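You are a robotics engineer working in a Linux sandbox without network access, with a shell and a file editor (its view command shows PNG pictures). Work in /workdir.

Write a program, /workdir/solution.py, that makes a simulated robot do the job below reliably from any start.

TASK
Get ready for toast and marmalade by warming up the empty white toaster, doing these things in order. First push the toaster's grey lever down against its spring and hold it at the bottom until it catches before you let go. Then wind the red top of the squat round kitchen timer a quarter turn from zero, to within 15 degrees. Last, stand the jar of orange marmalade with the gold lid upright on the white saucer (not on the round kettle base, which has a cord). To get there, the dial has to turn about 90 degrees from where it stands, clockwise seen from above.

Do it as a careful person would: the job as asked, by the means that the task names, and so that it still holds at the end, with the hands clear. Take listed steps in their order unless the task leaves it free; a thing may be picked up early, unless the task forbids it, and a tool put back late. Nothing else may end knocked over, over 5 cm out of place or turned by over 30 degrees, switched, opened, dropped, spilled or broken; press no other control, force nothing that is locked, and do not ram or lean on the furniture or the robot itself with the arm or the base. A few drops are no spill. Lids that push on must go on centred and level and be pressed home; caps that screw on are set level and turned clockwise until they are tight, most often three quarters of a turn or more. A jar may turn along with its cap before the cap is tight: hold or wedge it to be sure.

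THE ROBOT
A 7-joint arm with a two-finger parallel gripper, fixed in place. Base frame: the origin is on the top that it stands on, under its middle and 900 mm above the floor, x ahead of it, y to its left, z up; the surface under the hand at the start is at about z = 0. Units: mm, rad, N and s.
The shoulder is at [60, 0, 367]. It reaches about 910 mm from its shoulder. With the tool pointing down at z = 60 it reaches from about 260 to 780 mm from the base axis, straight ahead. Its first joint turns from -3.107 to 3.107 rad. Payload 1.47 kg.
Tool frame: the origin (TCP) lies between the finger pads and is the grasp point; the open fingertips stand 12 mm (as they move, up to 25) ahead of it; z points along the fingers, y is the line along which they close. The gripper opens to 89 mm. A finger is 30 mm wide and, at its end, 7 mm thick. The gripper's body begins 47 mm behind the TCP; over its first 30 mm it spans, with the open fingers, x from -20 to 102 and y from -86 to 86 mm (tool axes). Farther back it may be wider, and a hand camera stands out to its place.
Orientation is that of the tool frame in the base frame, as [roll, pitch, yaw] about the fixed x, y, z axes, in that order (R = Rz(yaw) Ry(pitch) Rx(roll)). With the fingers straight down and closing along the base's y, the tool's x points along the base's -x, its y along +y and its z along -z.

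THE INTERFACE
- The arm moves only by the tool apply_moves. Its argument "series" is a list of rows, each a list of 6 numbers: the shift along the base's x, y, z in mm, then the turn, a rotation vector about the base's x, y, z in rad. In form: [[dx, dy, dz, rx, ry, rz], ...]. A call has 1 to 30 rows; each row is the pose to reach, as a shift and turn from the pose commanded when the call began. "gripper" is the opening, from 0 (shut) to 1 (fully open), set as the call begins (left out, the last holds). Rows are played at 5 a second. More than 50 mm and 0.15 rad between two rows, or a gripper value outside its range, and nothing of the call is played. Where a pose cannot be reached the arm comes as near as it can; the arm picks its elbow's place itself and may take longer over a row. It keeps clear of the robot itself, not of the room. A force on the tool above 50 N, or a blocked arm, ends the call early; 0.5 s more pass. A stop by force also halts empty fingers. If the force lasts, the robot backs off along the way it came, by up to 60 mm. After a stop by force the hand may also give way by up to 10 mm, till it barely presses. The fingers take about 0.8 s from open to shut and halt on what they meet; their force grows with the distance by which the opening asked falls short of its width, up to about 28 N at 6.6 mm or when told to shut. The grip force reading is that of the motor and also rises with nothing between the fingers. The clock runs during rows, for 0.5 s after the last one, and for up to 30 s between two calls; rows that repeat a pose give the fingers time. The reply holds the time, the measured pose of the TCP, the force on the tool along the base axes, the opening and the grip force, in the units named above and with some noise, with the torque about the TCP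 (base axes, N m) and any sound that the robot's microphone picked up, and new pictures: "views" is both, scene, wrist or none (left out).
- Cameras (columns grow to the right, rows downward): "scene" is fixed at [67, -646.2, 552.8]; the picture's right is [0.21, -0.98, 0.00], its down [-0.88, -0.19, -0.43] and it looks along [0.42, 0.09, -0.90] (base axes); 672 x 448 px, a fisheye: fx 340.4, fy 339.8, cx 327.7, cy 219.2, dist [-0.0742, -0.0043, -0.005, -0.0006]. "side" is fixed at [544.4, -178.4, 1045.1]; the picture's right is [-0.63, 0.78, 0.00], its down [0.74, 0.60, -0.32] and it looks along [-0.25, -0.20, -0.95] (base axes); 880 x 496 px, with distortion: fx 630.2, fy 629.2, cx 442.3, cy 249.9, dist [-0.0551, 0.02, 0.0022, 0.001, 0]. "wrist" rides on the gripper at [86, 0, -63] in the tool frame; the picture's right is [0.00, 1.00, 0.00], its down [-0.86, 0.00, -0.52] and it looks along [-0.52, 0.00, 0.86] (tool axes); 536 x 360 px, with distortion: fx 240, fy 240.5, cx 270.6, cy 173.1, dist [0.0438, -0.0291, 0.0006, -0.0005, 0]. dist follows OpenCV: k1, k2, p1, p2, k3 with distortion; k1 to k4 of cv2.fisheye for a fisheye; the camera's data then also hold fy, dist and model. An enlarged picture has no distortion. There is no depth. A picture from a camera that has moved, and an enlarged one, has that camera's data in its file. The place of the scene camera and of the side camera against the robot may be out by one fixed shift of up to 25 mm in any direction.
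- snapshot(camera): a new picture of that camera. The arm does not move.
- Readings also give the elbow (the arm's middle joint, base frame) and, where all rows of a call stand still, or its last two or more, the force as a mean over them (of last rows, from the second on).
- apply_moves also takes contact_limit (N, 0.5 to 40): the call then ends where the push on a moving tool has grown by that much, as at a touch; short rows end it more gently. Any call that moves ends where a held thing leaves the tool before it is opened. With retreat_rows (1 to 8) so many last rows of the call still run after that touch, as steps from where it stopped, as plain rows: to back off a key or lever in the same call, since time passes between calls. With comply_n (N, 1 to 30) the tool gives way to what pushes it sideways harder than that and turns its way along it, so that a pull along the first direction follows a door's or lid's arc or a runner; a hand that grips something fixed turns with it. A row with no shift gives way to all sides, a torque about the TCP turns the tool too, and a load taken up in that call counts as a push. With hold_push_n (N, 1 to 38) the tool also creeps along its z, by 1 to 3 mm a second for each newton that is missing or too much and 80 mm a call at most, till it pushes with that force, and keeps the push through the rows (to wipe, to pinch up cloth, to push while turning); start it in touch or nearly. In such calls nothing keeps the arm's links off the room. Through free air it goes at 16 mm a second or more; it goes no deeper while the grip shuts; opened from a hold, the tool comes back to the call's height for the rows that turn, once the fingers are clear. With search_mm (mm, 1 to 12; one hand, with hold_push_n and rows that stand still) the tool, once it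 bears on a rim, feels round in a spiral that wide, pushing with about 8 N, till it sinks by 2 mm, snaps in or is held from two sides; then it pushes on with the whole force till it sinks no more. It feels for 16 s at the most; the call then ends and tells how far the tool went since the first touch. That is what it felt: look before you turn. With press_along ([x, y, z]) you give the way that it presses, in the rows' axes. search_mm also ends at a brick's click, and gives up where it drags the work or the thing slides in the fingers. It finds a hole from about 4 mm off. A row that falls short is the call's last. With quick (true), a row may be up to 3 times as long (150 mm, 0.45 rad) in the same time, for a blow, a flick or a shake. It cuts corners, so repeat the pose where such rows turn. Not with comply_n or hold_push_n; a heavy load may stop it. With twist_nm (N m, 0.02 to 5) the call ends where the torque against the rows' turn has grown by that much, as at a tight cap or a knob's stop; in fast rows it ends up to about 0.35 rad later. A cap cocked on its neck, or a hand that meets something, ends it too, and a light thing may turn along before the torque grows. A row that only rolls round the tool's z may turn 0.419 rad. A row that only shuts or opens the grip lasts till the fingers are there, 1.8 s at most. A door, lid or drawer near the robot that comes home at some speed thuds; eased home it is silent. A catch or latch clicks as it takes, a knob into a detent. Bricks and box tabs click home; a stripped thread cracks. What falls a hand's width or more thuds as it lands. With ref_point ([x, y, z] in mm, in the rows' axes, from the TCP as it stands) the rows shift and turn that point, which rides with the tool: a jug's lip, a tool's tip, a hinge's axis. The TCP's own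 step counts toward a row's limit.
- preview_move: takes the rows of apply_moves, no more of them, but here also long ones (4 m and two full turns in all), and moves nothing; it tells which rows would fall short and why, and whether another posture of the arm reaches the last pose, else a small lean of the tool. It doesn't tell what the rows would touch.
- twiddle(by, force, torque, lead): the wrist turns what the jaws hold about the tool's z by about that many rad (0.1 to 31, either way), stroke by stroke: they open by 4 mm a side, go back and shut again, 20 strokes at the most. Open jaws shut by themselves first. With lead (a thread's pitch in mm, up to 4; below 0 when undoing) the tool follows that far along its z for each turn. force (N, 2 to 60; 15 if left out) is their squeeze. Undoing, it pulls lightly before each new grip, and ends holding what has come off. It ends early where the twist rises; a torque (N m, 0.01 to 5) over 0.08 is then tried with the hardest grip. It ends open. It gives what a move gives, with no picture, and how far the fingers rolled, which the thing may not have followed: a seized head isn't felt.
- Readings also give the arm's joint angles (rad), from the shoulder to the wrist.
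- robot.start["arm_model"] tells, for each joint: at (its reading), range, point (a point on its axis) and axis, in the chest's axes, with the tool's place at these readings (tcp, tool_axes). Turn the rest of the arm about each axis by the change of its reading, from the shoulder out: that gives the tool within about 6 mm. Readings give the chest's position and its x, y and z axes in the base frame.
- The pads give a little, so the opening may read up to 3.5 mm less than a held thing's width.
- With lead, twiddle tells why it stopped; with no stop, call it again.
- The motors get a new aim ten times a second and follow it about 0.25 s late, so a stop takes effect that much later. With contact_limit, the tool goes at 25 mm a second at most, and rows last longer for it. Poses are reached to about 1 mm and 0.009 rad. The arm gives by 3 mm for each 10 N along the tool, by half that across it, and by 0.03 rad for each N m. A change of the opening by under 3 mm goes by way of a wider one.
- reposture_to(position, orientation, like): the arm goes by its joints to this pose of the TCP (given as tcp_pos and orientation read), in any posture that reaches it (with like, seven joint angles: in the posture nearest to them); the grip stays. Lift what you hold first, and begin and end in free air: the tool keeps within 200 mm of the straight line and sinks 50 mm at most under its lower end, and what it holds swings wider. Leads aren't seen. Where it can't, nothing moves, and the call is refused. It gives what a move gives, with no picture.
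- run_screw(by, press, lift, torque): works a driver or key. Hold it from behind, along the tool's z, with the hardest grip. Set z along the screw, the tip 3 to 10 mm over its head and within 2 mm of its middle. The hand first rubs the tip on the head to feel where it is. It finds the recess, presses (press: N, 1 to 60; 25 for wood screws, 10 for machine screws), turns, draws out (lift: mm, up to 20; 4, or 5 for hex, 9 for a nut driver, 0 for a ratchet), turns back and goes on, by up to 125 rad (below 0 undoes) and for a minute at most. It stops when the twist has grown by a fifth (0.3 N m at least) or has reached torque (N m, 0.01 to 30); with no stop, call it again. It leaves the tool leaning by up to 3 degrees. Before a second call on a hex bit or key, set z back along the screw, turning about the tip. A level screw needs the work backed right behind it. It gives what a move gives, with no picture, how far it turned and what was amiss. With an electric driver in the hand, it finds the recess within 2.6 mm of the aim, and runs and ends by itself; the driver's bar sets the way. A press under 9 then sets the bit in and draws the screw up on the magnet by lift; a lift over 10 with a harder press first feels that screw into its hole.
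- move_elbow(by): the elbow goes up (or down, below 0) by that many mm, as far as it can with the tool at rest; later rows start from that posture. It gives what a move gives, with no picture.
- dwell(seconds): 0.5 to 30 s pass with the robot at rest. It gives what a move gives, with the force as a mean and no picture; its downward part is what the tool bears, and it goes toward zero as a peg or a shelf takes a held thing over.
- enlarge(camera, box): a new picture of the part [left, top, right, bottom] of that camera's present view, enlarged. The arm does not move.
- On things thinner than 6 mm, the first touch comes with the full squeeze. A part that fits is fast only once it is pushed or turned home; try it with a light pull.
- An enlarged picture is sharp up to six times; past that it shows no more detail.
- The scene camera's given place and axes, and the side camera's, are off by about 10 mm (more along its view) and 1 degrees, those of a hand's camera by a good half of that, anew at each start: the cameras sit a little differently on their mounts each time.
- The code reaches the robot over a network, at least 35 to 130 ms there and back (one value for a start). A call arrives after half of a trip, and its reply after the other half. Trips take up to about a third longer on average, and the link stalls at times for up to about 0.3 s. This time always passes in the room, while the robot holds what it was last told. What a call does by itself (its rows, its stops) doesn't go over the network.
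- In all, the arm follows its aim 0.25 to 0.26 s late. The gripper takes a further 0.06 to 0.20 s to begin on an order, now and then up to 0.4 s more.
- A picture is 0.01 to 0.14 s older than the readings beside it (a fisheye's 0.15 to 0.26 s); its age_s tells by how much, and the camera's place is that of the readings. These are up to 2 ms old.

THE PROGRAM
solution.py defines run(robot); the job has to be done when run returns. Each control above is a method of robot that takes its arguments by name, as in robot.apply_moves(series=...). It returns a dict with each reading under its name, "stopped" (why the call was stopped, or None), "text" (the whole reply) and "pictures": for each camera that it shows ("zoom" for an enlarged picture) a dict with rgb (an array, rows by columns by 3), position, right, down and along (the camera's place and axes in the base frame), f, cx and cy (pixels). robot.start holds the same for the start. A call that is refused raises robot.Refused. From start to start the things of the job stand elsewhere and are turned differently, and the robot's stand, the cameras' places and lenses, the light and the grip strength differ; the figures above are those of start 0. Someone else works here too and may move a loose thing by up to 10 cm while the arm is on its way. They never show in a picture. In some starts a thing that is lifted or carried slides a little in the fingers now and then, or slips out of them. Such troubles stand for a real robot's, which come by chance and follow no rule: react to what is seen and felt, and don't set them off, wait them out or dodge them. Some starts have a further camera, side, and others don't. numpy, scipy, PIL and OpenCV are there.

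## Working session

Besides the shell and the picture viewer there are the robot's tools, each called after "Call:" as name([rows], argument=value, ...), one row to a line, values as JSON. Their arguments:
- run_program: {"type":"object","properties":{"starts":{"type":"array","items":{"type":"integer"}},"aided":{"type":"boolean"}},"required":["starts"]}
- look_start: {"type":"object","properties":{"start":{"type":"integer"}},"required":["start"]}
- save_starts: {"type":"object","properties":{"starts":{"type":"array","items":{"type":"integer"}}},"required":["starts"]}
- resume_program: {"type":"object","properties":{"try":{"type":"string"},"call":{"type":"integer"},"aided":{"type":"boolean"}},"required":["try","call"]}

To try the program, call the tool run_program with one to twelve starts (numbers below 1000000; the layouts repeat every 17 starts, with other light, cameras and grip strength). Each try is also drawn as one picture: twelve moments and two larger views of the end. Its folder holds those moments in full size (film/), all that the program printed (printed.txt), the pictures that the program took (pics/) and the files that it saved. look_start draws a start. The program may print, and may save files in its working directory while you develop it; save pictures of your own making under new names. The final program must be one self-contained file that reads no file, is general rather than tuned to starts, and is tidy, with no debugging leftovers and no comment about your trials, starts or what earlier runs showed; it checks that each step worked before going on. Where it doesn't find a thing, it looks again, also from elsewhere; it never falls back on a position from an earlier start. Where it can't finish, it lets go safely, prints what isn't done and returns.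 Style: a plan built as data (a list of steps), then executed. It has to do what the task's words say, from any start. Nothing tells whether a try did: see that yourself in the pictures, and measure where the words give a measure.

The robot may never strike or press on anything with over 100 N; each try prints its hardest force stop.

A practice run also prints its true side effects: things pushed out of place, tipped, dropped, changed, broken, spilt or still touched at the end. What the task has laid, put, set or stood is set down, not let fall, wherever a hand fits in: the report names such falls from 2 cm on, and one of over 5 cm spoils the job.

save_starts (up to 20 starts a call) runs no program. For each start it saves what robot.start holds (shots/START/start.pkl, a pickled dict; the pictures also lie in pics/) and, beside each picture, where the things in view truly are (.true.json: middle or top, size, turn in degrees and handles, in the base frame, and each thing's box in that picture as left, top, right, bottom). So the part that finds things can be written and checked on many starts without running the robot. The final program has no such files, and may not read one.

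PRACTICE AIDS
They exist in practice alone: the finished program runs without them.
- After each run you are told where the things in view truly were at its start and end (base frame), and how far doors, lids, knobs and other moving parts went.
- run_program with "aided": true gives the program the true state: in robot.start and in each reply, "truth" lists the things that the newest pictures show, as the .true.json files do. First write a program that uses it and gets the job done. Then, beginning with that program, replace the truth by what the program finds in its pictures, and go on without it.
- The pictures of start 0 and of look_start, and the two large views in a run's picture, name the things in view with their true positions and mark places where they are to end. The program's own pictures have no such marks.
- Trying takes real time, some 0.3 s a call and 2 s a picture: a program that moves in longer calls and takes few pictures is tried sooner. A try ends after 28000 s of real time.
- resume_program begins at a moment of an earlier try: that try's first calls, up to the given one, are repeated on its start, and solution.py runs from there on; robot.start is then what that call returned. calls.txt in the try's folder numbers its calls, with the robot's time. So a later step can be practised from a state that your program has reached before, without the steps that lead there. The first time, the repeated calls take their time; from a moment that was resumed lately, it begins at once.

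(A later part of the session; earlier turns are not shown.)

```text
truly, at the end (base frame, mm): toaster lever middle [666.0, -393.0, 62.0], slid to 57.7 (shut 0.0, open 58.0); dial middle [226.0, -251.0, 48.0], turned to 90.4 degrees (shut 0.0, open 355.0); orange marmalade jar middle [543.0, -617.0, 57.0], turned -37.0 degrees; saucer middle [543.0, -616.0, 10.0], turned -41.0 degrees; lid middle [543.0, -617.0, 105.0], turned -37.0 degrees; browning dial middle [572.0, -387.0, 52.0], turned to 0.0 degrees (shut 0.0, open 270.0); kettle base middle [469.0, -358.0, 12.0], turned -83.0 degrees; toaster middle [707.0, -382.0, 89.0], turned -75.0 degrees; toaster cord middle [815.0, -291.0, 161.0]; kettle cord middle [653.0, -166.0, 96.0]
truly, parts that move: toaster lever slides from 0 (shut) to 58 (open) mm: -0 at the start, -0 to 57.8 on the way, 57.7 at the end; dial turns from 0 (shut) to 355 (open) degrees: 0 at the start, 0 to 92.9 on the way, 90.4 at the end; browning dial turns from 0 (shut) to 270 (open) degrees: 0 at the start, 0 to 0 on the way, 0 at the end; toaster cancel button slides from 0 (shut) to 4 (open) mm: -0 at the start, -0 to -0 on the way, -0 at the end; grill door turns from 0 (shut) to 88 (open) degrees: -0 at the start, -0 to -0 on the way, -0 at the end
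rr 4.5 F [0.2, 0.0, 0.1] w 88.9 [-1.3, -0.3, 0.3, 2.8, 0.2, 0.6, 2.0]  
      see timer [225.6, -252.3, 0.0] [-0.4, -1.3]
      see timer [226.0, -252.1, 0.0] [-0.0, -1.1]
      index_azimuth (200.59979451295857, 0.43)
      scale_agreement (93, 0.92, 0.71)
Done: wind the timer a quarter turn.
      best_swing 0.0
 51  72.6 cpu 0.0 repos  [347, -495, 195]  F [-0.2, -1.2, 0.6] w 88.9 [-1.0, 0.4, -0.0, 2.4, -0.0, -0.6, 0.0]  
      see timer MISSED 
      see saucer [541.6, -615.2, 0.0] [-1.4, 0.8]
      see jar [367.7, -523.7, 0.0] [-0.3, -0.7]
 53  74.1 cpu 0.0 apply4 gripper=1.0 [351, -496, 146] err 1.3 F [-0.5, -0.1, 0.5] w 88.9 [-1.0, 0.6, -0.0, 2.4, -0.0, -0.7, 0.0]  
      see timer MISSED 
      see saucer [541.1, -615.2, 0.0] [-1.9, 0.8]
      see jar [367.6, -524.1, 0.0] [-0.4, -1.1]
 55  76.1 cpu 0.0 apply6  [364, -518, 73] err 0.7 F [-0.8, 0.3, 0.1] w 88.9 [-1.0, 0.9, -0.0, 2.2, -0.0, -0.8, 0.0]  
 56  77.8 cpu 0.0 apply1 gripper=0.0 [364, -517, 73] err 0.7 F [0.2, 0.1, 0.2] w 69.2 [-1.0, 0.9, -0.0, 2.2, -0.0, -0.8, 0.0]  
      find_held_jar [366.9, -523.6, -1.7]
      see saucer [540.9, -615.1, 0.0] [-2.1, 0.9]
      best_swing 0.0
 58  80.0 cpu 0.1 apply7  [424, -549, 114] err 0.7 F [-0.8, 0.9, -3.2] w 69.2 [-1.0, 0.8, -0.0, 2.0, -0.0, -0.6, 0.0]  
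      true: orange marmalade jar [367.0, -523.0, 52.0] -> [428.0, -554.0, 93.0] yaw -45.0 -42.0 tilt 0
      find_held_jar [427.2, -554.7, 40.4]
      see saucer [541.7, -615.5, 0.0] [-1.3, 0.5]
 60  82.0 cpu 0.0 apply6  [539, -611, 114] err 1.6 F [-0.9, -0.2, -1.8] w 69.2 [-0.9, 1.1, -0.0, 1.5, -0.0, -0.3, 0.0]  
      true: orange marmalade jar [428.0, -554.0, 93.0] -> [543.0, -616.0, 93.0] yaw -42.0 -37.0 tilt 0
 61  84.6 cpu 0.0 apply10 contact=3.0 [539, -612, 78] err 10.0 F [0.0, -0.7, -0.3] w 69.2 [-0.9, 1.2, -0.0, 1.4, -0.0, -0.3, 0.0] stopped in row 10: the force on the tool changed by as much as was asked; the commanded pose now lies on the row's line, as far along as the tool got 
      true: orange marmalade jar [543.0, -616.0, 93.0] -> [544.0, -618.0, 57.0] yaw -37.0 -37.0 tilt 0
      find_held_jar [543.2, -617.6, 3.6]
      see saucer MISSED 
 63  85.9 cpu 0.0 apply1 gripper=1.0 [538, -612, 78] err 1.0 F [0.1, 0.0, -0.2] w 88.6 [-0.9, 1.2, -0.0, 1.4, -0.0, -0.3, 0.0]  
 64  87.7 cpu 0.0 apply6  [513, -579, 199] err 1.4 F [-0.2, 0.2, 0.3] w 88.6 [-0.9, 0.8, -0.0, 1.8, -0.0, -0.3, 0.0]  
      see saucer MISSED 
      find_held_jar [543.5, -617.7, 1.3]
Done: stand the jar on the saucer.

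start 7: the program ran to its end; ended at 83 s after 66 calls; force stops 0; side effects: none; picture: runs/008_start7/film.png
truly, at the start (base frame, mm): toaster lever middle [702.0, -428.0, 120.0], slid to -0.0 (shut 0.0, open 58.0); dial middle [288.0, -303.0, 48.0], turned to 0.0 degrees (shut 0.0, open 355.0); orange marmalade jar middle [316.0, -496.0, 52.0], turned 131.0 degrees; saucer middle [538.0, -636.0, 10.0], turned -45.0 degrees
truly, at the end (base frame, mm): toaster lever middle [702.0, -428.0, 62.0], slid to 57.7 (shut 0.0, open 58.0); dial middle [288.0, -304.0, 48.0], turned to 90.2 degrees (shut 0.0, open 355.0); orange marmalade jar middle [539.0, -638.0, 57.0], turned 142.0 degrees; saucer middle [538.0, -636.0, 10.0], turned -45.0 degrees; lid middle [539.0, -638.0, 105.0], turned 142.0 degrees; toaster cancel button middle [626.0, -481.0, 52.0], slid to -0.0 (shut 0.0, open 4.0); browning dial middle [607.0, -422.0, 52.0], turned to 0.0 degrees (shut 0.0, open 270.0); kettle base middle [504.0, -394.0, 12.0], turned -83.0 degrees; toaster middle [742.0, -417.0, 89.0], turned -75.0 degrees; kitchen timer middle [288.0, -304.0, 17.0], turned 27.0 degrees; toaster cord middle [851.0, -326.0, 161.0]; kettle cord middle [688.0, -202.0, 96.0]
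truly, parts that move: toaster lever slides from 0 (shut) to 58 (open) mm: -0 at the start, -0 to 57.9 on the way, 57.7 at the end; dial turns from 0 (shut) to 355 (open) degrees: 0 at the start, 0 to 92.7 on the way, 90.2 at the end; browning dial turns from 0 (shut) to 270 (open) degrees: 0 at the start, 0 to 0 on the way, 0 at the end; toaster cancel button slides from 0 (shut) to 4 (open) mm: -0 at the start, -0 to -0 on the way, -0 at the end
288.6, -304.3, 0.0] [0.6, -0.3]
      see timer [288.5, -303.9, 0.0] [0.5, 0.1]
      index_azimuth (297.75713658835036, 0.28)
      scale_agreement (92, 0.93, 0.65)
Done: wind the timer a quarter turn.
      best_swing 0.0
 52  68.3 cpu 0.0 repos  [302, -463, 194]  F [-0.1, -0.5, -0.3] w 88.6 [-1.1, 0.4, -0.0, 2.6, -0.0, -0.7, 0.0]  
      see timer MISSED 
      see saucer [538.4, -635.9, 0.0] [0.4, 0.1]
      see jar [317.6, -495.6, 0.0] [1.6, 0.4]
 54  69.7 cpu 0.0 apply4 gripper=1.0 [302, -467, 147] err 1.3 F [0.7, 0.5, -0.5] w 88.6 [-1.1, 0.6, -0.0, 2.6, -0.0, -0.8, 0.0]  
      see timer MISSED 
      see saucer [537.0, -635.2, 0.0] [-1.0, 0.8]
      see jar [317.6, -495.7, 0.0] [1.6, 0.3]
 56  71.5 cpu 0.0 apply6  [316, -489, 72] err 2.0 F [-0.2, 0.7, 0.5] w 88.6 [-1.1, 0.9, -0.0, 2.3, -0.0, -0.9, 0.0]  
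 57  73.2 cpu 0.0 apply1 gripper=0.0 [317, -489, 72] err 0.8 F [0.1, -0.0, 0.2] w 69.6 [-1.1, 0.9, -0.0, 2.3, 0.0, -0.9, 0.0]  
      true: orange marmalade jar [316.0, -496.0, 52.0] -> [320.0, -494.0, 52.0] yaw 131.0 133.0 tilt 1
      find_held_jar [320.7, -493.7, 1.0]
      see saucer [535.5, -632.9, 0.0] [-2.5, 3.1]
      best_swing 0.0
 59  75.5 cpu 0.1 apply8  [422, -560, 112] err 2.1 F [0.0, -0.7, -1.3] w 69.1 [-1.0, 0.9, -0.0, 2.0, -0.0, -0.6, 0.0]  
      true: orange marmalade jar [319.0, -495.0, 52.0] -> [426.0, -565.0, 89.0] yaw 133.0 138.0 tilt 2
      find_held_jar [426.0, -563.2, 37.7]
      see saucer [538.2, -635.6, 0.0] [0.2, 0.4]
 61  77.6 cpu 0.0 apply7  [537, -631, 114] err 3.1 F [-0.2, -0.3, -2.1] w 69.1 [-0.9, 1.1, -0.0, 1.4, -0.0, -0.2, 0.0]  
      true: orange marmalade jar [426.0, -565.0, 89.0] -> [541.0, -636.0, 91.0] yaw 138.0 142.0 tilt 3
 62  80.0 cpu 0.0 apply10 contact=3.0 [534, -632, 80] err 12.5 F [0.1, 0.0, 0.1] w 69.1 [-0.9, 1.2, 0.0, 1.3, -0.0, -0.3, 0.0] stopped in row 9: the force on the tool changed by as much as was asked; the commanded pose now lies on the row's line, as far along as the tool got 
      true: orange marmalade jar [541.0, -636.0, 91.0] -> [538.0, -637.0, 58.0] yaw 142.0 142.0 tilt 2
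      find_held_jar [538.1, -634.7, 6.4]
      see saucer MISSED 
 64  81.2 cpu 0.0 apply1 gripper=1.0 [534, -632, 80] err 0.1 F [0.0, -0.0, -0.3] w 88.6 [-0.9, 1.2, 0.0, 1.3, -0.0, -0.3, 0.0]  
 65  83.0 cpu 0.0 apply6  [510, -600, 200] err 2.0 F [-0.2, -0.8, 0.2] w 88.6 [-0.9, 0.8, 0.0, 1.7, -0.0, -0.2, 0.0]  
      see saucer MISSED 
      find_held_jar [540.6, -637.8, 5.4]
Done: stand the jar on the saucer.

start 8: the program ran to its end; ended at 90 s after 66 calls; force stops 0; side effects: none; picture: runs/008_start8/film.png
truly, at the start (base frame, mm): toaster lever middle [702.0, -428.0, 120.0], slid to -0.0 (shut 0.0, open 58.0); dial middle [253.0, -374.0, 48.0], turned to 0.0 degrees (shut 0.0, open 355.0); orange marmalade jar middle [403.0, -558.0, 52.0], turned -45.0 degrees; saucer middle [538.0, -636.0, 10.0], turned -45.0 degrees; lid middle [403.0, -558.0, 100.0], turned -45.0 degrees; kitchen timer middle [253.0, -374.0, 17.0], turned -59.0 degrees
truly, at the end (base frame, mm): toaster lever middle [702.0, -428.0, 62.0], slid to 57.7 (shut 0.0, open 58.0); dial middle [253.0, -376.0, 48.0], turned to 87.3 degrees (shut 0.0, open 355.0); orange marmalade jar middle [537.0, -635.0, 57.0], turned -40.0 degrees; saucer middle [538.0, -636.0, 10.0], turned -45.0 degrees; lid middle [537.0, -635.0, 105.0], turned -40.0 degrees; toaster cancel button middle [626.0, -481.0, 52.0], slid to -0.0 (shut 0.0, open 4.0); browning dial middle [607.0, -422.0, 52.0], turned to 0.0 degrees (shut 0.0, open 270.0); kettle base middle [504.0, -394.0, 12.0], turned -83.0 degrees; toaster middle [742.0, -417.0, 89.0], turned -75.0 degrees; kitchen timer middle [253.0, -376.0, 17.0], turned -62.0 degrees; toaster cord middle [851.0, -326.0, 161.0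]; kettle cord middle [688.0, -202.0, 96.0]
truly, parts that move: toaster lever slides from 0 (shut) to 58 (open) mm: -0 at the start, -0 to 58 on the way, 57.7 at the end; dial turns from 0 (shut) to 355 (open) degrees: 0 at the start, 0 to 90 on the way, 87.3 at the end; browning dial turns from 0 (shut) to 270 (open) degrees: 0 at the start, 0 to 0 on the way, 0 at the end; toaster cancel button slides from 0 (shut) to 4 (open) mm: -0 at the start, -0 to -0 on the way, -0 at the end
err 0.4 F [-0.2, 0.8, -0.1] w 89.1 [-0.5, 0.1, -0.6, 2.4, 0.1, 0.6, 2.0]  
      see timer [252.2, -376.3, 0.0] [-0.8, -0.3]
      see timer [252.5, -376.1, 0.0] [-0.5, -0.1]
      index_azimuth (208.21691918682305, 0.38)
      scale_agreement (90, 0.92, 0.78)
Done: wind the timer a quarter turn.
      best_swing 0.0
 52  74.7 cpu 0.0 repos  [380, -523, 195]  F [0.5, 0.1, 0.5] w 89.1 [-1.0, 0.5, -0.0, 2.3, -0.0, -0.5, 0.0]  
      see timer MISSED 
      see saucer [536.2, -635.4, 0.0] [-1.8, 0.6]
      see jar [401.7, -558.8, 0.0] [-1.3, -0.8]
 54  76.4 cpu 0.0 apply4 gripper=1.0 [384, -531, 147] err 0.9 F [-0.3, 0.1, 0.0] w 89.1 [-1.0, 0.7, -0.0, 2.2, -0.0, -0.6, 0.0]  
      see timer MISSED 
      see saucer [535.2, -634.7, 0.0] [-2.8, 1.3]
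      see jar [401.5, -558.4, 0.0] [-1.5, -0.4]
 56  78.4 cpu 0.0 apply6  [398, -553, 72] err 0.3 F [0.2, 0.0, -0.4] w 89.1 [-1.0, 1.0, -0.0, 2.0, -0.0, -0.7, 0.0]  
 57  80.2 cpu 0.0 apply1 gripper=0.0 [398, -553, 72] err 0.3 F [-0.2, -0.2, 0.1] w 69.9 [-1.0, 1.0, -0.0, 2.0, -0.0, -0.7, 0.0]  
      find_held_jar [401.5, -559.6, -2.3]
      see saucer [534.9, -635.0, 0.0] [-3.1, 1.0]
      best_swing 0.0
 59  81.9 cpu 0.1 apply4  [397, -552, 115] err 1.3 F [0.5, 1.1, -2.3] w 69.9 [-1.0, 0.8, -0.0, 2.1, -0.0, -0.6, 0.0]  
      true: orange marmalade jar [402.0, -559.0, 52.0] -> [401.0, -558.0, 94.0] yaw -45.0 -45.0 tilt 0
      find_held_jar [401.1, -558.6, 40.0]
      see saucer [535.8, -635.1, 0.0] [-2.2, 0.9]
 61  84.2 cpu 0.0 apply7  [531, -629, 113] err 2.3 F [-0.2, 0.3, -2.1] w 69.9 [-0.9, 1.1, -0.0, 1.4, -0.0, -0.2, 0.0]  
      true: orange marmalade jar [401.0, -558.0, 94.0] -> [536.0, -636.0, 92.0] yaw -45.0 -40.0 tilt 0
 62  86.8 cpu 0.0 apply9 contact=3.0 [533, -629, 78] err 8.9 F [0.3, 0.2, -1.5] w 69.9 [-0.9, 1.2, -0.0, 1.3, -0.0, -0.3, 0.0] stopped in row 9: the force on the tool changed by as much as was asked; the commanded pose now lies on the row's line, as far along as the tool got 
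      true: orange marmalade jar [536.0, -636.0, 92.0] -> [537.0, -635.0, 57.0] yaw -40.0 -40.0 tilt 0
      find_held_jar [537.0, -635.6, 2.8]
      see saucer MISSED 
 64  88.2 cpu 0.0 apply1 gripper=1.0 [533, -629, 78] err 0.0 F [-0.0, -0.1, -0.2] w 88.9 [-0.9, 1.2, -0.0, 1.3, -0.0, -0.3, 0.0]  
 65  90.0 cpu 0.0 apply6  [508, -596, 200] err 0.9 F [0.0, -0.8, -0.4] w 88.9 [-0.9, 0.8, -0.0, 1.7, -0.0, -0.3, 0.0]  
      see saucer MISSED 
      find_held_jar [536.9, -635.9, -2.1]
Done: stand the jar on the saucer.

start 9: the program ran to its end; ended at 86 s after 66 calls; force stops 0; side effects: none; picture: runs/008_start9/film.png
truly, at the start (base frame, mm): toaster lever middle [702.0, -428.0, 120.0], slid to -0.0 (shut 0.0, open 58.0); dial middle [270.0, -333.0, 48.0], turned to 0.0 degrees (shut 0.0, open 355.0); orange marmalade jar middle [406.0, -574.0, 52.0], turned -21.0 degrees; saucer middle [538.0, -636.0, 10.0], turned -45.0 degrees; drink bottle cap middle [384.0, -61.0, 195.0], turned -93.0 degrees; cloves jar lid middle [507.0, -23.0, 130.0], turned -53.0 degrees; thyme jar lid middle [542.0, -69.0, 130.0], turned -53.0 degrees; chilli jar lid middle [472.0, 23.0, 130.0], turned -53.0 degrees; mustard powder box middle [467.0, 153.0, 254.0], turned -73.0 degrees; drink bottle middle [384.0, -61.0, 102.0], turned -93.0 degrees; cumin jar lid middle [488.0, -37.0, 78.0], turned -53.0 degrees; oregano jar lid middle [523.0, -84.0, 78.0], turned -53.0 degrees; cloves jar middle [535.0, -2.0, 106.0], turned -53.0 degrees; thyme jar middle [570.0, -48.0, 106.0], turned -53.0 degrees; paprika jar lid middle [453.0, 9.0, 78.0], turned -53.0 degrees; chilli jar middle [500.0, 44.0, 106.0], turned -53.0 degrees
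truly, at the end (base frame, mm): toaster lever middle [702.0, -428.0, 62.0], slid to 57.7 (shut 0.0, open 58.0); dial middle [269.0, -334.0, 48.0], turned to 91.4 degrees (shut 0.0, open 355.0); orange marmalade jar middle [534.0, -637.0, 57.0], turned -15.0 degrees; saucer middle [538.0, -636.0, 10.0], turned -45.0 degrees; lid middle [534.0, -637.0, 105.0], turned -15.0 degrees; toaster cancel button middle [626.0, -481.0, 52.0], slid to -0.0 (shut 0.0, open 4.0); browning dial middle [607.0, -422.0, 52.0], turned to 0.0 degrees (shut 0.0, open 270.0); kettle base middle [504.0, -394.0, 12.0], turned -83.0 degrees; toaster middle [742.0, -417.0, 89.0], turned -75.0 degrees; kitchen timer middle [269.0, -334.0, 17.0], turned 83.0 degrees; toaster cord middle [851.0, -326.0, 161.0]; kettle cord middle [688.0, -202.0, 96.0]
truly, parts that move: toaster lever slides from 0 (shut) to 58 (open) mm: -0 at the start, -0 to 57.9 on the way, 57.7 at the end; dial turns from 0 (shut) to 355 (open) degrees: 0 at the start, 0 to 93.8 on the way, 91.4 at the end; browning dial turns from 0 (shut) to 270 (open) degrees: 0 at the start, 0 to 0 on the way, 0 at the end; toaster cancel button slides from 0 (shut) to 4 (open) mm: -0 at the start, -0 to -0 on the way, -0 at the end
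34, 170] err 2.0 F [0.4, -0.2, 0.0] w 88.5 [-0.6, 0.0, -0.4, 2.5, 0.0, 0.6, -0.4]  
      see timer [269.7, -333.3, 0.0] [0.7, 0.7]
      see timer [269.1, -333.2, 0.0] [0.1, 0.8]
      index_azimuth (352.0391064008262, 0.32)
      scale_agreement (93, 0.88, 0.74)
Done: wind the timer a quarter turn.
      best_swing 0.0
 52  71.5 cpu 0.0 repos  [390, -551, 195]  F [-0.7, 0.1, 0.4] w 88.5 [-1.0, 0.6, 0.0, 2.2, 0.0, -0.5, -0.0]  
      see timer MISSED 
      see saucer [537.0, -636.2, 0.0] [-1.0, -0.2]
      see jar [406.4, -574.8, 0.0] [0.4, -0.8]
 54  73.0 cpu 0.0 apply4 gripper=1.0 [390, -548, 147] err 0.6 F [-0.1, 0.6, -0.6] w 88.5 [-1.0, 0.7, 0.0, 2.1, 0.0, -0.6, -0.0]  
      see timer MISSED 
      see saucer [536.6, -635.7, 0.0] [-1.4, 0.3]
      see jar [406.5, -574.5, 0.0] [0.5, -0.5]
 56  74.9 cpu 0.0 apply6  [403, -568, 73] err 1.1 F [0.1, -1.4, 0.3] w 88.5 [-1.0, 1.0, 0.0, 1.9, 0.0, -0.6, -0.0]  
 57  76.6 cpu 0.0 apply1 gripper=0.0 [403, -568, 74] err 0.9 F [-0.2, 0.3, 1.3] w 70.6 [-1.0, 1.0, 0.0, 1.9, 0.0, -0.6, -0.0]  
      find_held_jar [407.4, -574.6, -1.9]
      see saucer [536.2, -636.0, 0.0] [-1.8, 0.0]
      best_swing 0.0
 59  78.2 cpu 0.1 apply4  [404, -568, 114] err 1.6 F [0.3, -0.5, -2.1] w 70.6 [-1.0, 0.8, -0.0, 2.0, 0.0, -0.6, -0.0]  
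      true: orange marmalade jar [407.0, -574.0, 52.0] -> [408.0, -574.0, 92.0] yaw -21.0 -21.0 tilt 0
      find_held_jar [408.6, -574.3, 38.6]
      see saucer [536.5, -636.0, 0.0] [-1.5, -0.0]
 61  80.2 cpu 0.0 apply7  [530, -631, 115] err 1.5 F [-0.6, -0.1, -1.4] w 70.6 [-0.9, 1.1, 0.0, 1.4, 0.0, -0.2, -0.0]  
      true: orange marmalade jar [408.0, -574.0, 92.0] -> [534.0, -637.0, 93.0] yaw -21.0 -15.0 tilt 1
 62  82.9 cpu 0.0 apply10 contact=3.0 [530, -631, 78] err 8.9 F [0.7, -0.6, -1.2] w 70.6 [-0.9, 1.2, 0.0, 1.3, 0.0, -0.3, -0.0] stopped in row 10: the force on the tool changed by as much as was asked; the commanded pose now lies on the row's line, as far along as the tool got 
      true: orange marmalade jar [534.0, -637.0, 93.0] -> [534.0, -637.0, 57.0] yaw -15.0 -15.0 tilt 0
      find_held_jar [534.6, -637.7, 3.3]
      see saucer MISSED 
 64  84.2 cpu 0.0 apply1 gripper=1.0 [529, -631, 78] err 1.2 F [-0.0, 0.2, -0.2] w 88.4 [-0.9, 1.2, 0.0, 1.3, 0.0, -0.3, -0.0]  
 65  86.0 cpu 0.0 apply6  [505, -595, 201] err 2.8 F [-0.5, -0.1, 0.6] w 88.4 [-0.9, 0.8, 0.0, 1.7, 0.0, -0.2, -0.0]  
      see saucer MISSED 
      find_held_jar [534.7, -637.2, 2.1]
Done: stand the jar on the saucer.

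start 10: the program ran to its end; ended at 90 s after 66 calls; force stops 0; side effects: none; picture: runs/008_start10/film.png
truly, at the start (base frame, mm): toaster lever middle [702.0, -428.0, 120.0], slid to -0.0 (shut 0.0, open 58.0); dial middle [315.0, -514.0, 48.0], turned to 0.0 degrees (shut 0.0, open 355.0); orange marmalade jar middle [229.0, -380.0, 52.0], turned 176.0 degrees; saucer middle [538.0, -636.0, 10.0], turned -45.0 degrees; drink bottle cap middle [384.0, -61.0, 195.0], turned -93.0 degrees; lid middle [229.0, -380.0, 100.0], turned 176.0 degrees; thyme jar lid middle [542.0, -69.0, 130.0], turned -53.0 degrees; kettle base middle [504.0, -394.0, 12.0], turned -83.0 degrees; browning dial middle [607.0, -422.0, 52.0], turned to 0.0 degrees (shut 0.0, open 270.0); drink bottle middle [384.0, -61.0, 102.0], turned -93.0 degrees; oregano jar lid middle [523.0, -84.0, 78.0], turned -53.0 degrees; kettle plug middle [766.0, -163.0, 358.0], turned -45.0 degrees; cloves jar lid middle [507.0, -23.0, 130.0], turned -53.0 degrees; kettle cord middle [688.0, -202.0, 96.0]; cumin jar lid middle [488.0, -37.0, 78.0], turned -53.0 degrees; kitchen timer middle [314.0, -514.0, 18.0], turned -147.0 degrees
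truly, at the end (base frame, mm): toaster lever middle [702.0, -428.0, 62.0], slid to 57.7 (shut 0.0, open 58.0); dial middle [312.0, -514.0, 48.0], turned to 86.0 degrees (shut 0.0, open 355.0); orange marmalade jar middle [537.0, -638.0, 57.0], turned -147.0 degrees; saucer middle [538.0, -636.0, 10.0], turned -45.0 degrees; lid middle [537.0, -638.0, 105.0], turned -147.0 degrees; toaster cancel button middle [626.0, -481.0, 52.0], slid to -0.0 (shut 0.0, open 4.0); browning dial middle [607.0, -422.0, 52.0], turned to 0.0 degrees (shut 0.0, open 270.0); kitchen timer middle [312.0, -515.0, 18.0], turned -151.0 degrees; kettle base middle [504.0, -394.0, 12.0], turned -83.0 degrees; toaster middle [742.0, -417.0, 89.0], turned -75.0 degrees; toaster cord middle [851.0, -326.0, 161.0]; kettle cord middle [688.0, -202.0, 96.0]
truly, parts that move: toaster lever slides from 0 (shut) to 58 (open) mm: -0 at the start, -0 to 57.8 on the way, 57.7 at the end; dial turns from 0 (shut) to 355 (open) degrees: 0 at the start, 0 to 88.7 on the way, 86 at the end; browning dial turns from 0 (shut) to 270 (open) degrees: 0 at the start, 0 to 0 on the way, 0 at the end; toaster cancel button slides from 0 (shut) to 4 (open) mm: -0 at the start, -0 to -0 on the way, -0 at the end
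 170] err 0.1 F [0.0, 0.0, -0.5] w 88.7 [-0.7, 0.6, -0.5, 1.8, 0.3, 0.9, 2.0]  
      see timer [312.9, -514.5, 0.0] [0.9, 0.5]
      see timer [313.3, -514.4, 0.0] [1.3, 0.6]
      index_azimuth (118.29867533245884, 0.39)
      scale_agreement (88, 0.9, 0.65)
Done: wind the timer a quarter turn.
      best_swing -25.0
 52  73.7 cpu 0.0 repos  [232, -353, 195]  F [-0.2, -0.4, 0.1] w 88.7 [-0.1, 0.3, -0.5, 2.9, 1.0, -0.8, 0.1]  
      see timer [313.0, -515.2, 0.0] [1.0, -0.2]
      see saucer [535.7, -633.3, 0.0] [-2.3, 2.7]
      see jar [229.7, -379.8, 0.0] [0.7, 0.2]
 54  75.2 cpu 0.0 apply4 gripper=1.0 [231, -348, 147] err 1.0 F [-1.1, 0.2, -0.1] w 88.7 [-0.2, 0.5, -0.4, 2.9, 0.8, -0.8, 0.4]  
      see timer [313.1, -514.7, 0.0] [1.1, 0.3]
      see saucer MISSED 
      see jar [229.7, -379.4, 0.0] [0.7, 0.6]
 56  77.1 cpu 0.0 apply6  [230, -372, 73] err 0.9 F [-0.8, 0.1, 0.9] w 88.7 [-0.3, 0.9, -0.4, 2.7, 0.6, -1.0, 0.6]  
 57  78.9 cpu 0.0 apply1 gripper=0.0 [230, -372, 73] err 0.3 F [-0.3, -0.3, -0.0] w 71.5 [-0.3, 0.9, -0.4, 2.7, 0.6, -1.0, 0.6]  
      find_held_jar [230.8, -379.0, -1.6]
      see saucer MISSED 
      best_swing 0.0
 59  82.5 cpu 0.1 apply14  [447, -532, 114] err 1.1 F [-1.2, -0.2, -0.9] w 71.5 [-0.6, 0.9, -0.4, 2.0, 0.0, -0.6, 0.4]  
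      true: orange marmalade jar [230.0, -380.0, 52.0] -> [451.0, -539.0, 93.0] yaw 176.0 -155.0 tilt 0
      find_held_jar [452.0, -536.7, 39.9]
      see saucer [537.3, -634.5, 0.0] [-0.7, 1.5]
 61  84.4 cpu 0.0 apply6  [532, -631, 113] err 1.7 F [1.1, 0.1, -1.7] w 71.5 [-0.9, 1.1, -0.1, 1.4, -0.3, -0.2, 0.3]  
      true: orange marmalade jar [451.0, -538.0, 93.0] -> [537.0, -638.0, 92.0] yaw -155.0 -147.0 tilt 1
 62  86.9 cpu 0.0 apply9 contact=3.0 [532, -631, 78] err 9.4 F [-0.3, -0.5, 0.0] w 71.5 [-0.9, 1.2, -0.1, 1.3, -0.3, -0.3, 0.3] stopped in row 9: the force on the tool changed by as much as was asked; the commanded pose now lies on the row's line, as far along as the tool got 
      true: orange marmalade jar [537.0, -638.0, 92.0] -> [537.0, -638.0, 57.0] yaw -147.0 -147.0 tilt 0
      find_held_jar [537.3, -636.5, 4.1]
      see saucer MISSED 
 64  88.5 cpu 0.0 apply1 gripper=1.0 [532, -631, 78] err 0.1 F [-0.1, 0.1, 0.1] w 88.7 [-0.9, 1.2, -0.1, 1.3, -0.3, -0.3, 0.3]  
 65  90.3 cpu 0.0 apply6  [507, -598, 201] err 1.1 F [-0.2, 0.7, 0.4] w 88.7 [-0.9, 0.8, -0.1, 1.7, -0.3, -0.3, 0.3]  
      see saucer MISSED 
      find_held_jar [537.8, -636.5, 3.0]
Done: stand the jar on the saucer.

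start 11: the program ran to its end; ended at 89 s after 66 calls; force stops 0; side effects: none; picture: runs/008_start11/film.png
truly, at the start (base frame, mm): toaster lever middle [702.0, -428.0, 120.0], slid to -0.0 (shut 0.0, open 58.0); dial middle [214.0, -340.0, 48.0], turned to 0.0 degrees (shut 0.0, open 355.0); orange marmalade jar middle [348.0, -540.0, 52.0], turned 106.0 degrees; saucer middle [538.0, -636.0, 10.0], turned -45.0 degrees; drink bottle cap middle [384.0, -61.0, 195.0], turned -93.0 degrees; cloves jar lid middle [507.0, -23.0, 130.0], turned -53.0 degrees; thyme jar lid middle [542.0, -69.0, 130.0], turned -53.0 degrees; mustard powder box middle [467.0, 153.0, 254.0], turned -73.0 degrees; chilli jar lid middle [472.0, 23.0, 130.0], turned -53.0 degrees; drink bottle middle [384.0, -61.0, 102.0], turned -93.0 degrees; cumin jar lid middle [488.0, -37.0, 78.0], turned -53.0 degrees; oregano jar lid middle [523.0, -84.0, 78.0], turned -53.0 degrees; paprika jar lid middle [453.0, 9.0, 78.0], turned -53.0 degrees; cloves jar middle [535.0, -2.0, 106.0], turned -53.0 degrees; thyme jar middle [570.0, -48.0, 106.0], turned -53.0 degrees; kettle plug middle [766.0, -163.0, 358.0], turned -45.0 degrees
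truly, at the end (base frame, mm): toaster lever middle [702.0, -428.0, 62.0], slid to 57.7 (shut 0.0, open 58.0); dial middle [214.0, -340.0, 48.0], turned to 90.5 degrees (shut 0.0, open 355.0); orange marmalade jar middle [538.0, -636.0, 57.0], turned 115.0 degrees; saucer middle [538.0, -636.0, 10.0], turned -45.0 degrees; lid middle [538.0, -636.0, 105.0], turned 115.0 degrees; toaster cancel button middle [626.0, -481.0, 52.0], slid to -0.0 (shut 0.0, open 4.0); browning dial middle [607.0, -422.0, 52.0], turned to 0.0 degrees (shut 0.0, open 270.0); kettle base middle [504.0, -394.0, 12.0], turned -83.0 degrees; toaster middle [742.0, -417.0, 89.0], turned -75.0 degrees; kitchen timer middle [214.0, -340.0, 17.0], turned 75.0 degrees; toaster cord middle [851.0, -326.0, 161.0]; kettle cord middle [688.0, -202.0, 96.0]
truly, parts that move: toaster lever slides from 0 (shut) to 58 (open) mm: -0 at the start, -0 to 58 on the way, 57.7 at the end; dial turns from 0 (shut) to 355 (open) degrees: 0 at the start, 0 to 92.9 on the way, 90.5 at the end; browning dial turns from 0 (shut) to 270 (open) degrees: 0 at the start, 0 to 0 on the way, 0 at the end; toaster cancel button slides from 0 (shut) to 4 (open) mm: -0 at the start, -0 to -0 on the way, -0 at the end
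170] err 0.7 F [0.1, 0.2, -0.3] w 88.2 [-0.5, -0.0, -0.7, 2.6, -0.0, 0.6, -0.4]  
      see timer [214.0, -339.3, 0.0] [0.0, 0.7]
      see timer [213.6, -339.0, 0.0] [-0.4, 1.0]
      index_azimuth (346.2661262162252, 0.23)
      scale_agreement (92, 0.79, 0.75)
Done: wind the timer a quarter turn.
      best_swing 0.0
 52  73.9 cpu 0.0 repos  [332, -506, 195]  F [-0.1, -0.8, 0.1] w 88.2 [-1.1, 0.4, -0.0, 2.4, 0.0, -0.6, -0.0]  
      see timer MISSED 
      see saucer [537.4, -634.1, 0.0] [-0.6, 1.9]
      see jar [348.6, -539.1, 0.0] [0.6, 0.9]
 54  75.4 cpu 0.0 apply4 gripper=1.0 [334, -512, 146] err 1.9 F [0.1, 0.4, -0.4] w 88.2 [-1.1, 0.6, -0.0, 2.4, -0.0, -0.7, 0.0]  
      see timer MISSED 
      see saucer [537.2, -634.2, 0.0] [-0.8, 1.8]
      see jar [348.9, -539.2, 0.0] [0.9, 0.8]
 56  77.4 cpu 0.0 apply6  [345, -531, 72] err 2.4 F [0.1, -0.2, -1.0] w 88.2 [-1.1, 0.9, -0.0, 2.2, 0.0, -0.8, 0.0]  
 57  79.1 cpu 0.0 apply1 gripper=0.0 [345, -531, 73] err 0.6 F [-0.4, -0.0, 0.2] w 70.2 [-1.1, 0.9, -0.0, 2.2, 0.0, -0.8, 0.0]  
      find_held_jar [350.0, -538.2, -0.6]
      see saucer [535.1, -631.7, 0.0] [-2.9, 4.3]
      best_swing 0.0
 59  81.3 cpu 0.1 apply7  [415, -568, 113] err 0.8 F [0.3, 0.3, -2.5] w 70.2 [-1.0, 0.9, -0.0, 2.0, 0.0, -0.6, 0.0]  
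      true: orange marmalade jar [349.0, -540.0, 52.0] -> [420.0, -576.0, 93.0] yaw 106.0 110.0 tilt 1
      find_held_jar [420.5, -574.3, 40.3]
      see saucer [537.5, -634.2, 0.0] [-0.5, 1.8]
 61  83.3 cpu 0.0 apply6  [532, -627, 114] err 1.4 F [0.2, 0.1, -2.7] w 70.2 [-0.9, 1.1, 0.0, 1.4, -0.0, -0.3, -0.0]  
      true: orange marmalade jar [420.0, -576.0, 93.0] -> [538.0, -635.0, 93.0] yaw 110.0 115.0 tilt 1
 62  86.0 cpu 0.0 apply10 contact=3.0 [532, -628, 77] err 10.2 F [-0.7, 0.3, 0.2] w 70.2 [-0.9, 1.2, 0.0, 1.3, -0.0, -0.3, -0.0] stopped in row 10: the force on the tool changed by as much as was asked; the commanded pose now lies on the row's line, as far along as the tool got 
      true: orange marmalade jar [538.0, -635.0, 93.0] -> [538.0, -636.0, 57.0] yaw 115.0 115.0 tilt 0
      find_held_jar [539.0, -634.7, 4.8]
      see saucer MISSED 
 64  87.3 cpu 0.0 apply1 gripper=1.0 [532, -628, 77] err 0.9 F [-0.0, 0.2, -0.2] w 88.8 [-0.9, 1.2, 0.0, 1.3, -0.0, -0.3, -0.0]  
 65  89.1 cpu 0.0 apply6  [506, -594, 199] err 0.7 F [-0.1, -0.2, -0.6] w 88.8 [-0.9, 0.8, 0.0, 1.7, -0.0, -0.3, -0.0]  
      see saucer MISSED 
      find_held_jar [539.1, -634.7, 1.0]
Done: stand the jar on the saucer.

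start 12: the program ran to its end; ended at 101 s after 79 calls; force stops 0; side effects: none; picture: runs/008_start12/film.png
truly, at the start (base frame, mm): toaster lever middle [737.0, -463.0, 120.0], slid to -0.0 (shut 0.0, open 58.0); dial middle [275.0, -433.0, 48.0], turned to 0.0 degrees (shut 0.0, open 355.0); orange marmalade jar middle [388.0, -581.0, 52.0], turned 35.0 degrees; saucer middle [573.0, -672.0, 10.0], turned -45.0 degrees; lid middle [389.0, -580.0, 100.0], turned 35.0 degrees; kitchen timer middle [275.0, -433.0, 17.0], turned -62.0 degrees; drink bottle cap middle [419.0, -97.0, 195.0], turned -93.0 degrees
truly, at the end (base frame, mm): toaster lever middle [737.0, -463.0, 120.0], slid to -0.0 (shut 0.0, open 58.0); dial middle [272.0, -433.0, 48.0], turned to 86.0 degrees (shut 0.0, open 355.0); orange marmalade jar middle [572.0, -670.0, 57.0], turned 71.0 degrees; saucer middle [573.0, -672.0, 10.0], turned -45.0 degrees; lid middle [572.0, -670.0, 105.0], turned 71.0 degrees; toaster cancel button middle [661.0, -517.0, 52.0], slid to -0.0 (shut 0.0, open 4.0); browning dial middle [643.0, -458.0, 52.0], turned to 0.0 degrees (shut 0.0, open 270.0); kettle base middle [540.0, -429.0, 12.0], turned -83.0 degrees; toaster middle [778.0, -452.0, 89.0], turned -75.0 degrees; kitchen timer middle [272.0, -433.0, 17.0], turned -66.0 degrees; toaster cord middle [886.0, -361.0, 161.0]; kettle cord middle [724.0, -237.0, 96.0]
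truly, parts that move: toaster lever slides from 0 (shut) to 58 (open) mm: -0 at the start, -0 to 58 on the way, -0 at the end; dial turns from 0 (shut) to 355 (open) degrees: 0 at the start, 0 to 90 on the way, 86 at the end; browning dial turns from 0 (shut) to 270 (open) degrees: 0 at the start, 0 to 0 on the way, 0 at the end; toaster cancel button slides from 0 (shut) to 4 (open) mm: -0 at the start, -0 to -0 on the way, -0 at the end
jar is not in the hand
 63  83.8 cpu 0.0 apply1 gripper=1.0 [451, -607, 109] err 1.1 F [-0.1, -0.3, -0.1] w 88.7 [-1.0, 1.0, 0.0, 1.7, -0.0, -0.4, 0.0]  
 64  85.4 cpu 0.0 apply5  [435, -580, 200] err 1.0 F [-0.2, 0.1, 0.3] w 88.7 [-1.0, 0.7, 0.0, 2.0, -0.0, -0.4, 0.0]  
      best_swing 0.0
 65  86.2 cpu 0.0 repos  [439, -585, 195]  F [1.1, -0.5, 0.2] w 88.7 [-1.0, 0.7, 0.0, 2.0, -0.0, -0.4, 0.0]  
      see timer MISSED 
      see saucer [572.2, -670.3, 0.0] [-0.8, 1.7]
      see jar [443.0, -598.5, 0.0] [-1.0, 0.5]
 67  87.9 cpu 0.0 apply4 gripper=1.0 [426, -572, 146] err 1.0 F [0.2, -0.3, 0.7] w 88.7 [-1.0, 0.8, -0.0, 2.0, -0.0, -0.5, 0.0]  
      see timer MISSED 
      see saucer [571.6, -669.9, 0.0] [-1.4, 2.1]
      see jar [442.5, -598.2, 0.0] [-1.5, 0.8]
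 69  89.8 cpu 0.0 apply6  [439, -592, 72] err 0.8 F [-0.8, 0.9, 0.2] w 88.7 [-1.0, 1.0, -0.0, 1.8, -0.0, -0.5, 0.0]  
 70  91.6 cpu 0.0 apply1 gripper=0.0 [439, -592, 72] err 0.2 F [0.1, -0.0, 0.0] w 71.5 [-1.0, 1.0, -0.0, 1.8, -0.0, -0.5, 0.0]  
      find_held_jar [442.9, -598.2, -1.3]
      see saucer [571.2, -669.6, 0.0] [-1.8, 2.4]
      best_swing 0.0
 72  93.2 cpu 0.1 apply4  [438, -592, 114] err 1.1 F [-0.1, 0.1, -2.3] w 71.5 [-1.0, 0.9, -0.0, 1.8, -0.0, -0.5, 0.0]  
      true: orange marmalade jar [444.0, -599.0, 52.0] -> [443.0, -600.0, 93.0] yaw 67.0 67.0 tilt 0
      find_held_jar [442.3, -598.9, 40.2]
      see saucer [571.3, -669.6, 0.0] [-1.7, 2.4]
 74  95.3 cpu 0.0 apply7  [567, -664, 113] err 0.6 F [0.6, 0.0, -1.6] w 71.5 [-0.9, 1.3, -0.0, 1.0, -0.0, -0.1, 0.0]  
      true: orange marmalade jar [443.0, -600.0, 93.0] -> [573.0, -671.0, 93.0] yaw 67.0 71.0 tilt 0
 75  98.0 cpu 0.0 apply10 contact=3.0 [567, -663, 77] err 10.0 F [0.1, -0.6, -1.4] w 71.5 [-0.9, 1.4, -0.0, 0.9, -0.0, -0.1, 0.0] stopped in row 10: the force on the tool changed by as much as was asked; the commanded pose now lies on the row's line, as far along as the tool got 
      true: orange marmalade jar [573.0, -671.0, 93.0] -> [572.0, -670.0, 57.0] yaw 71.0 71.0 tilt 0
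      find_held_jar [571.4, -669.0, 4.2]
      see saucer MISSED 
 77  99.1 cpu 0.0 apply1 gripper=1.0 [567, -663, 78] err 0.2 F [-0.0, -0.2, 0.1] w 88.8 [-0.9, 1.4, -0.0, 0.9, -0.0, -0.1, 0.0]  
 78 100.9 cpu 0.0 apply6  [542, -629, 200] err 0.5 F [-0.5, 1.1, 0.6] w 88.8 [-0.9, 0.9, -0.0, 1.5, -0.0, -0.1, 0.0]  pop
      true: toaster lever -0.0
      see saucer MISSED 
      find_held_jar [571.7, -668.9, 3.5]
Done: stand the jar on the saucer.
```

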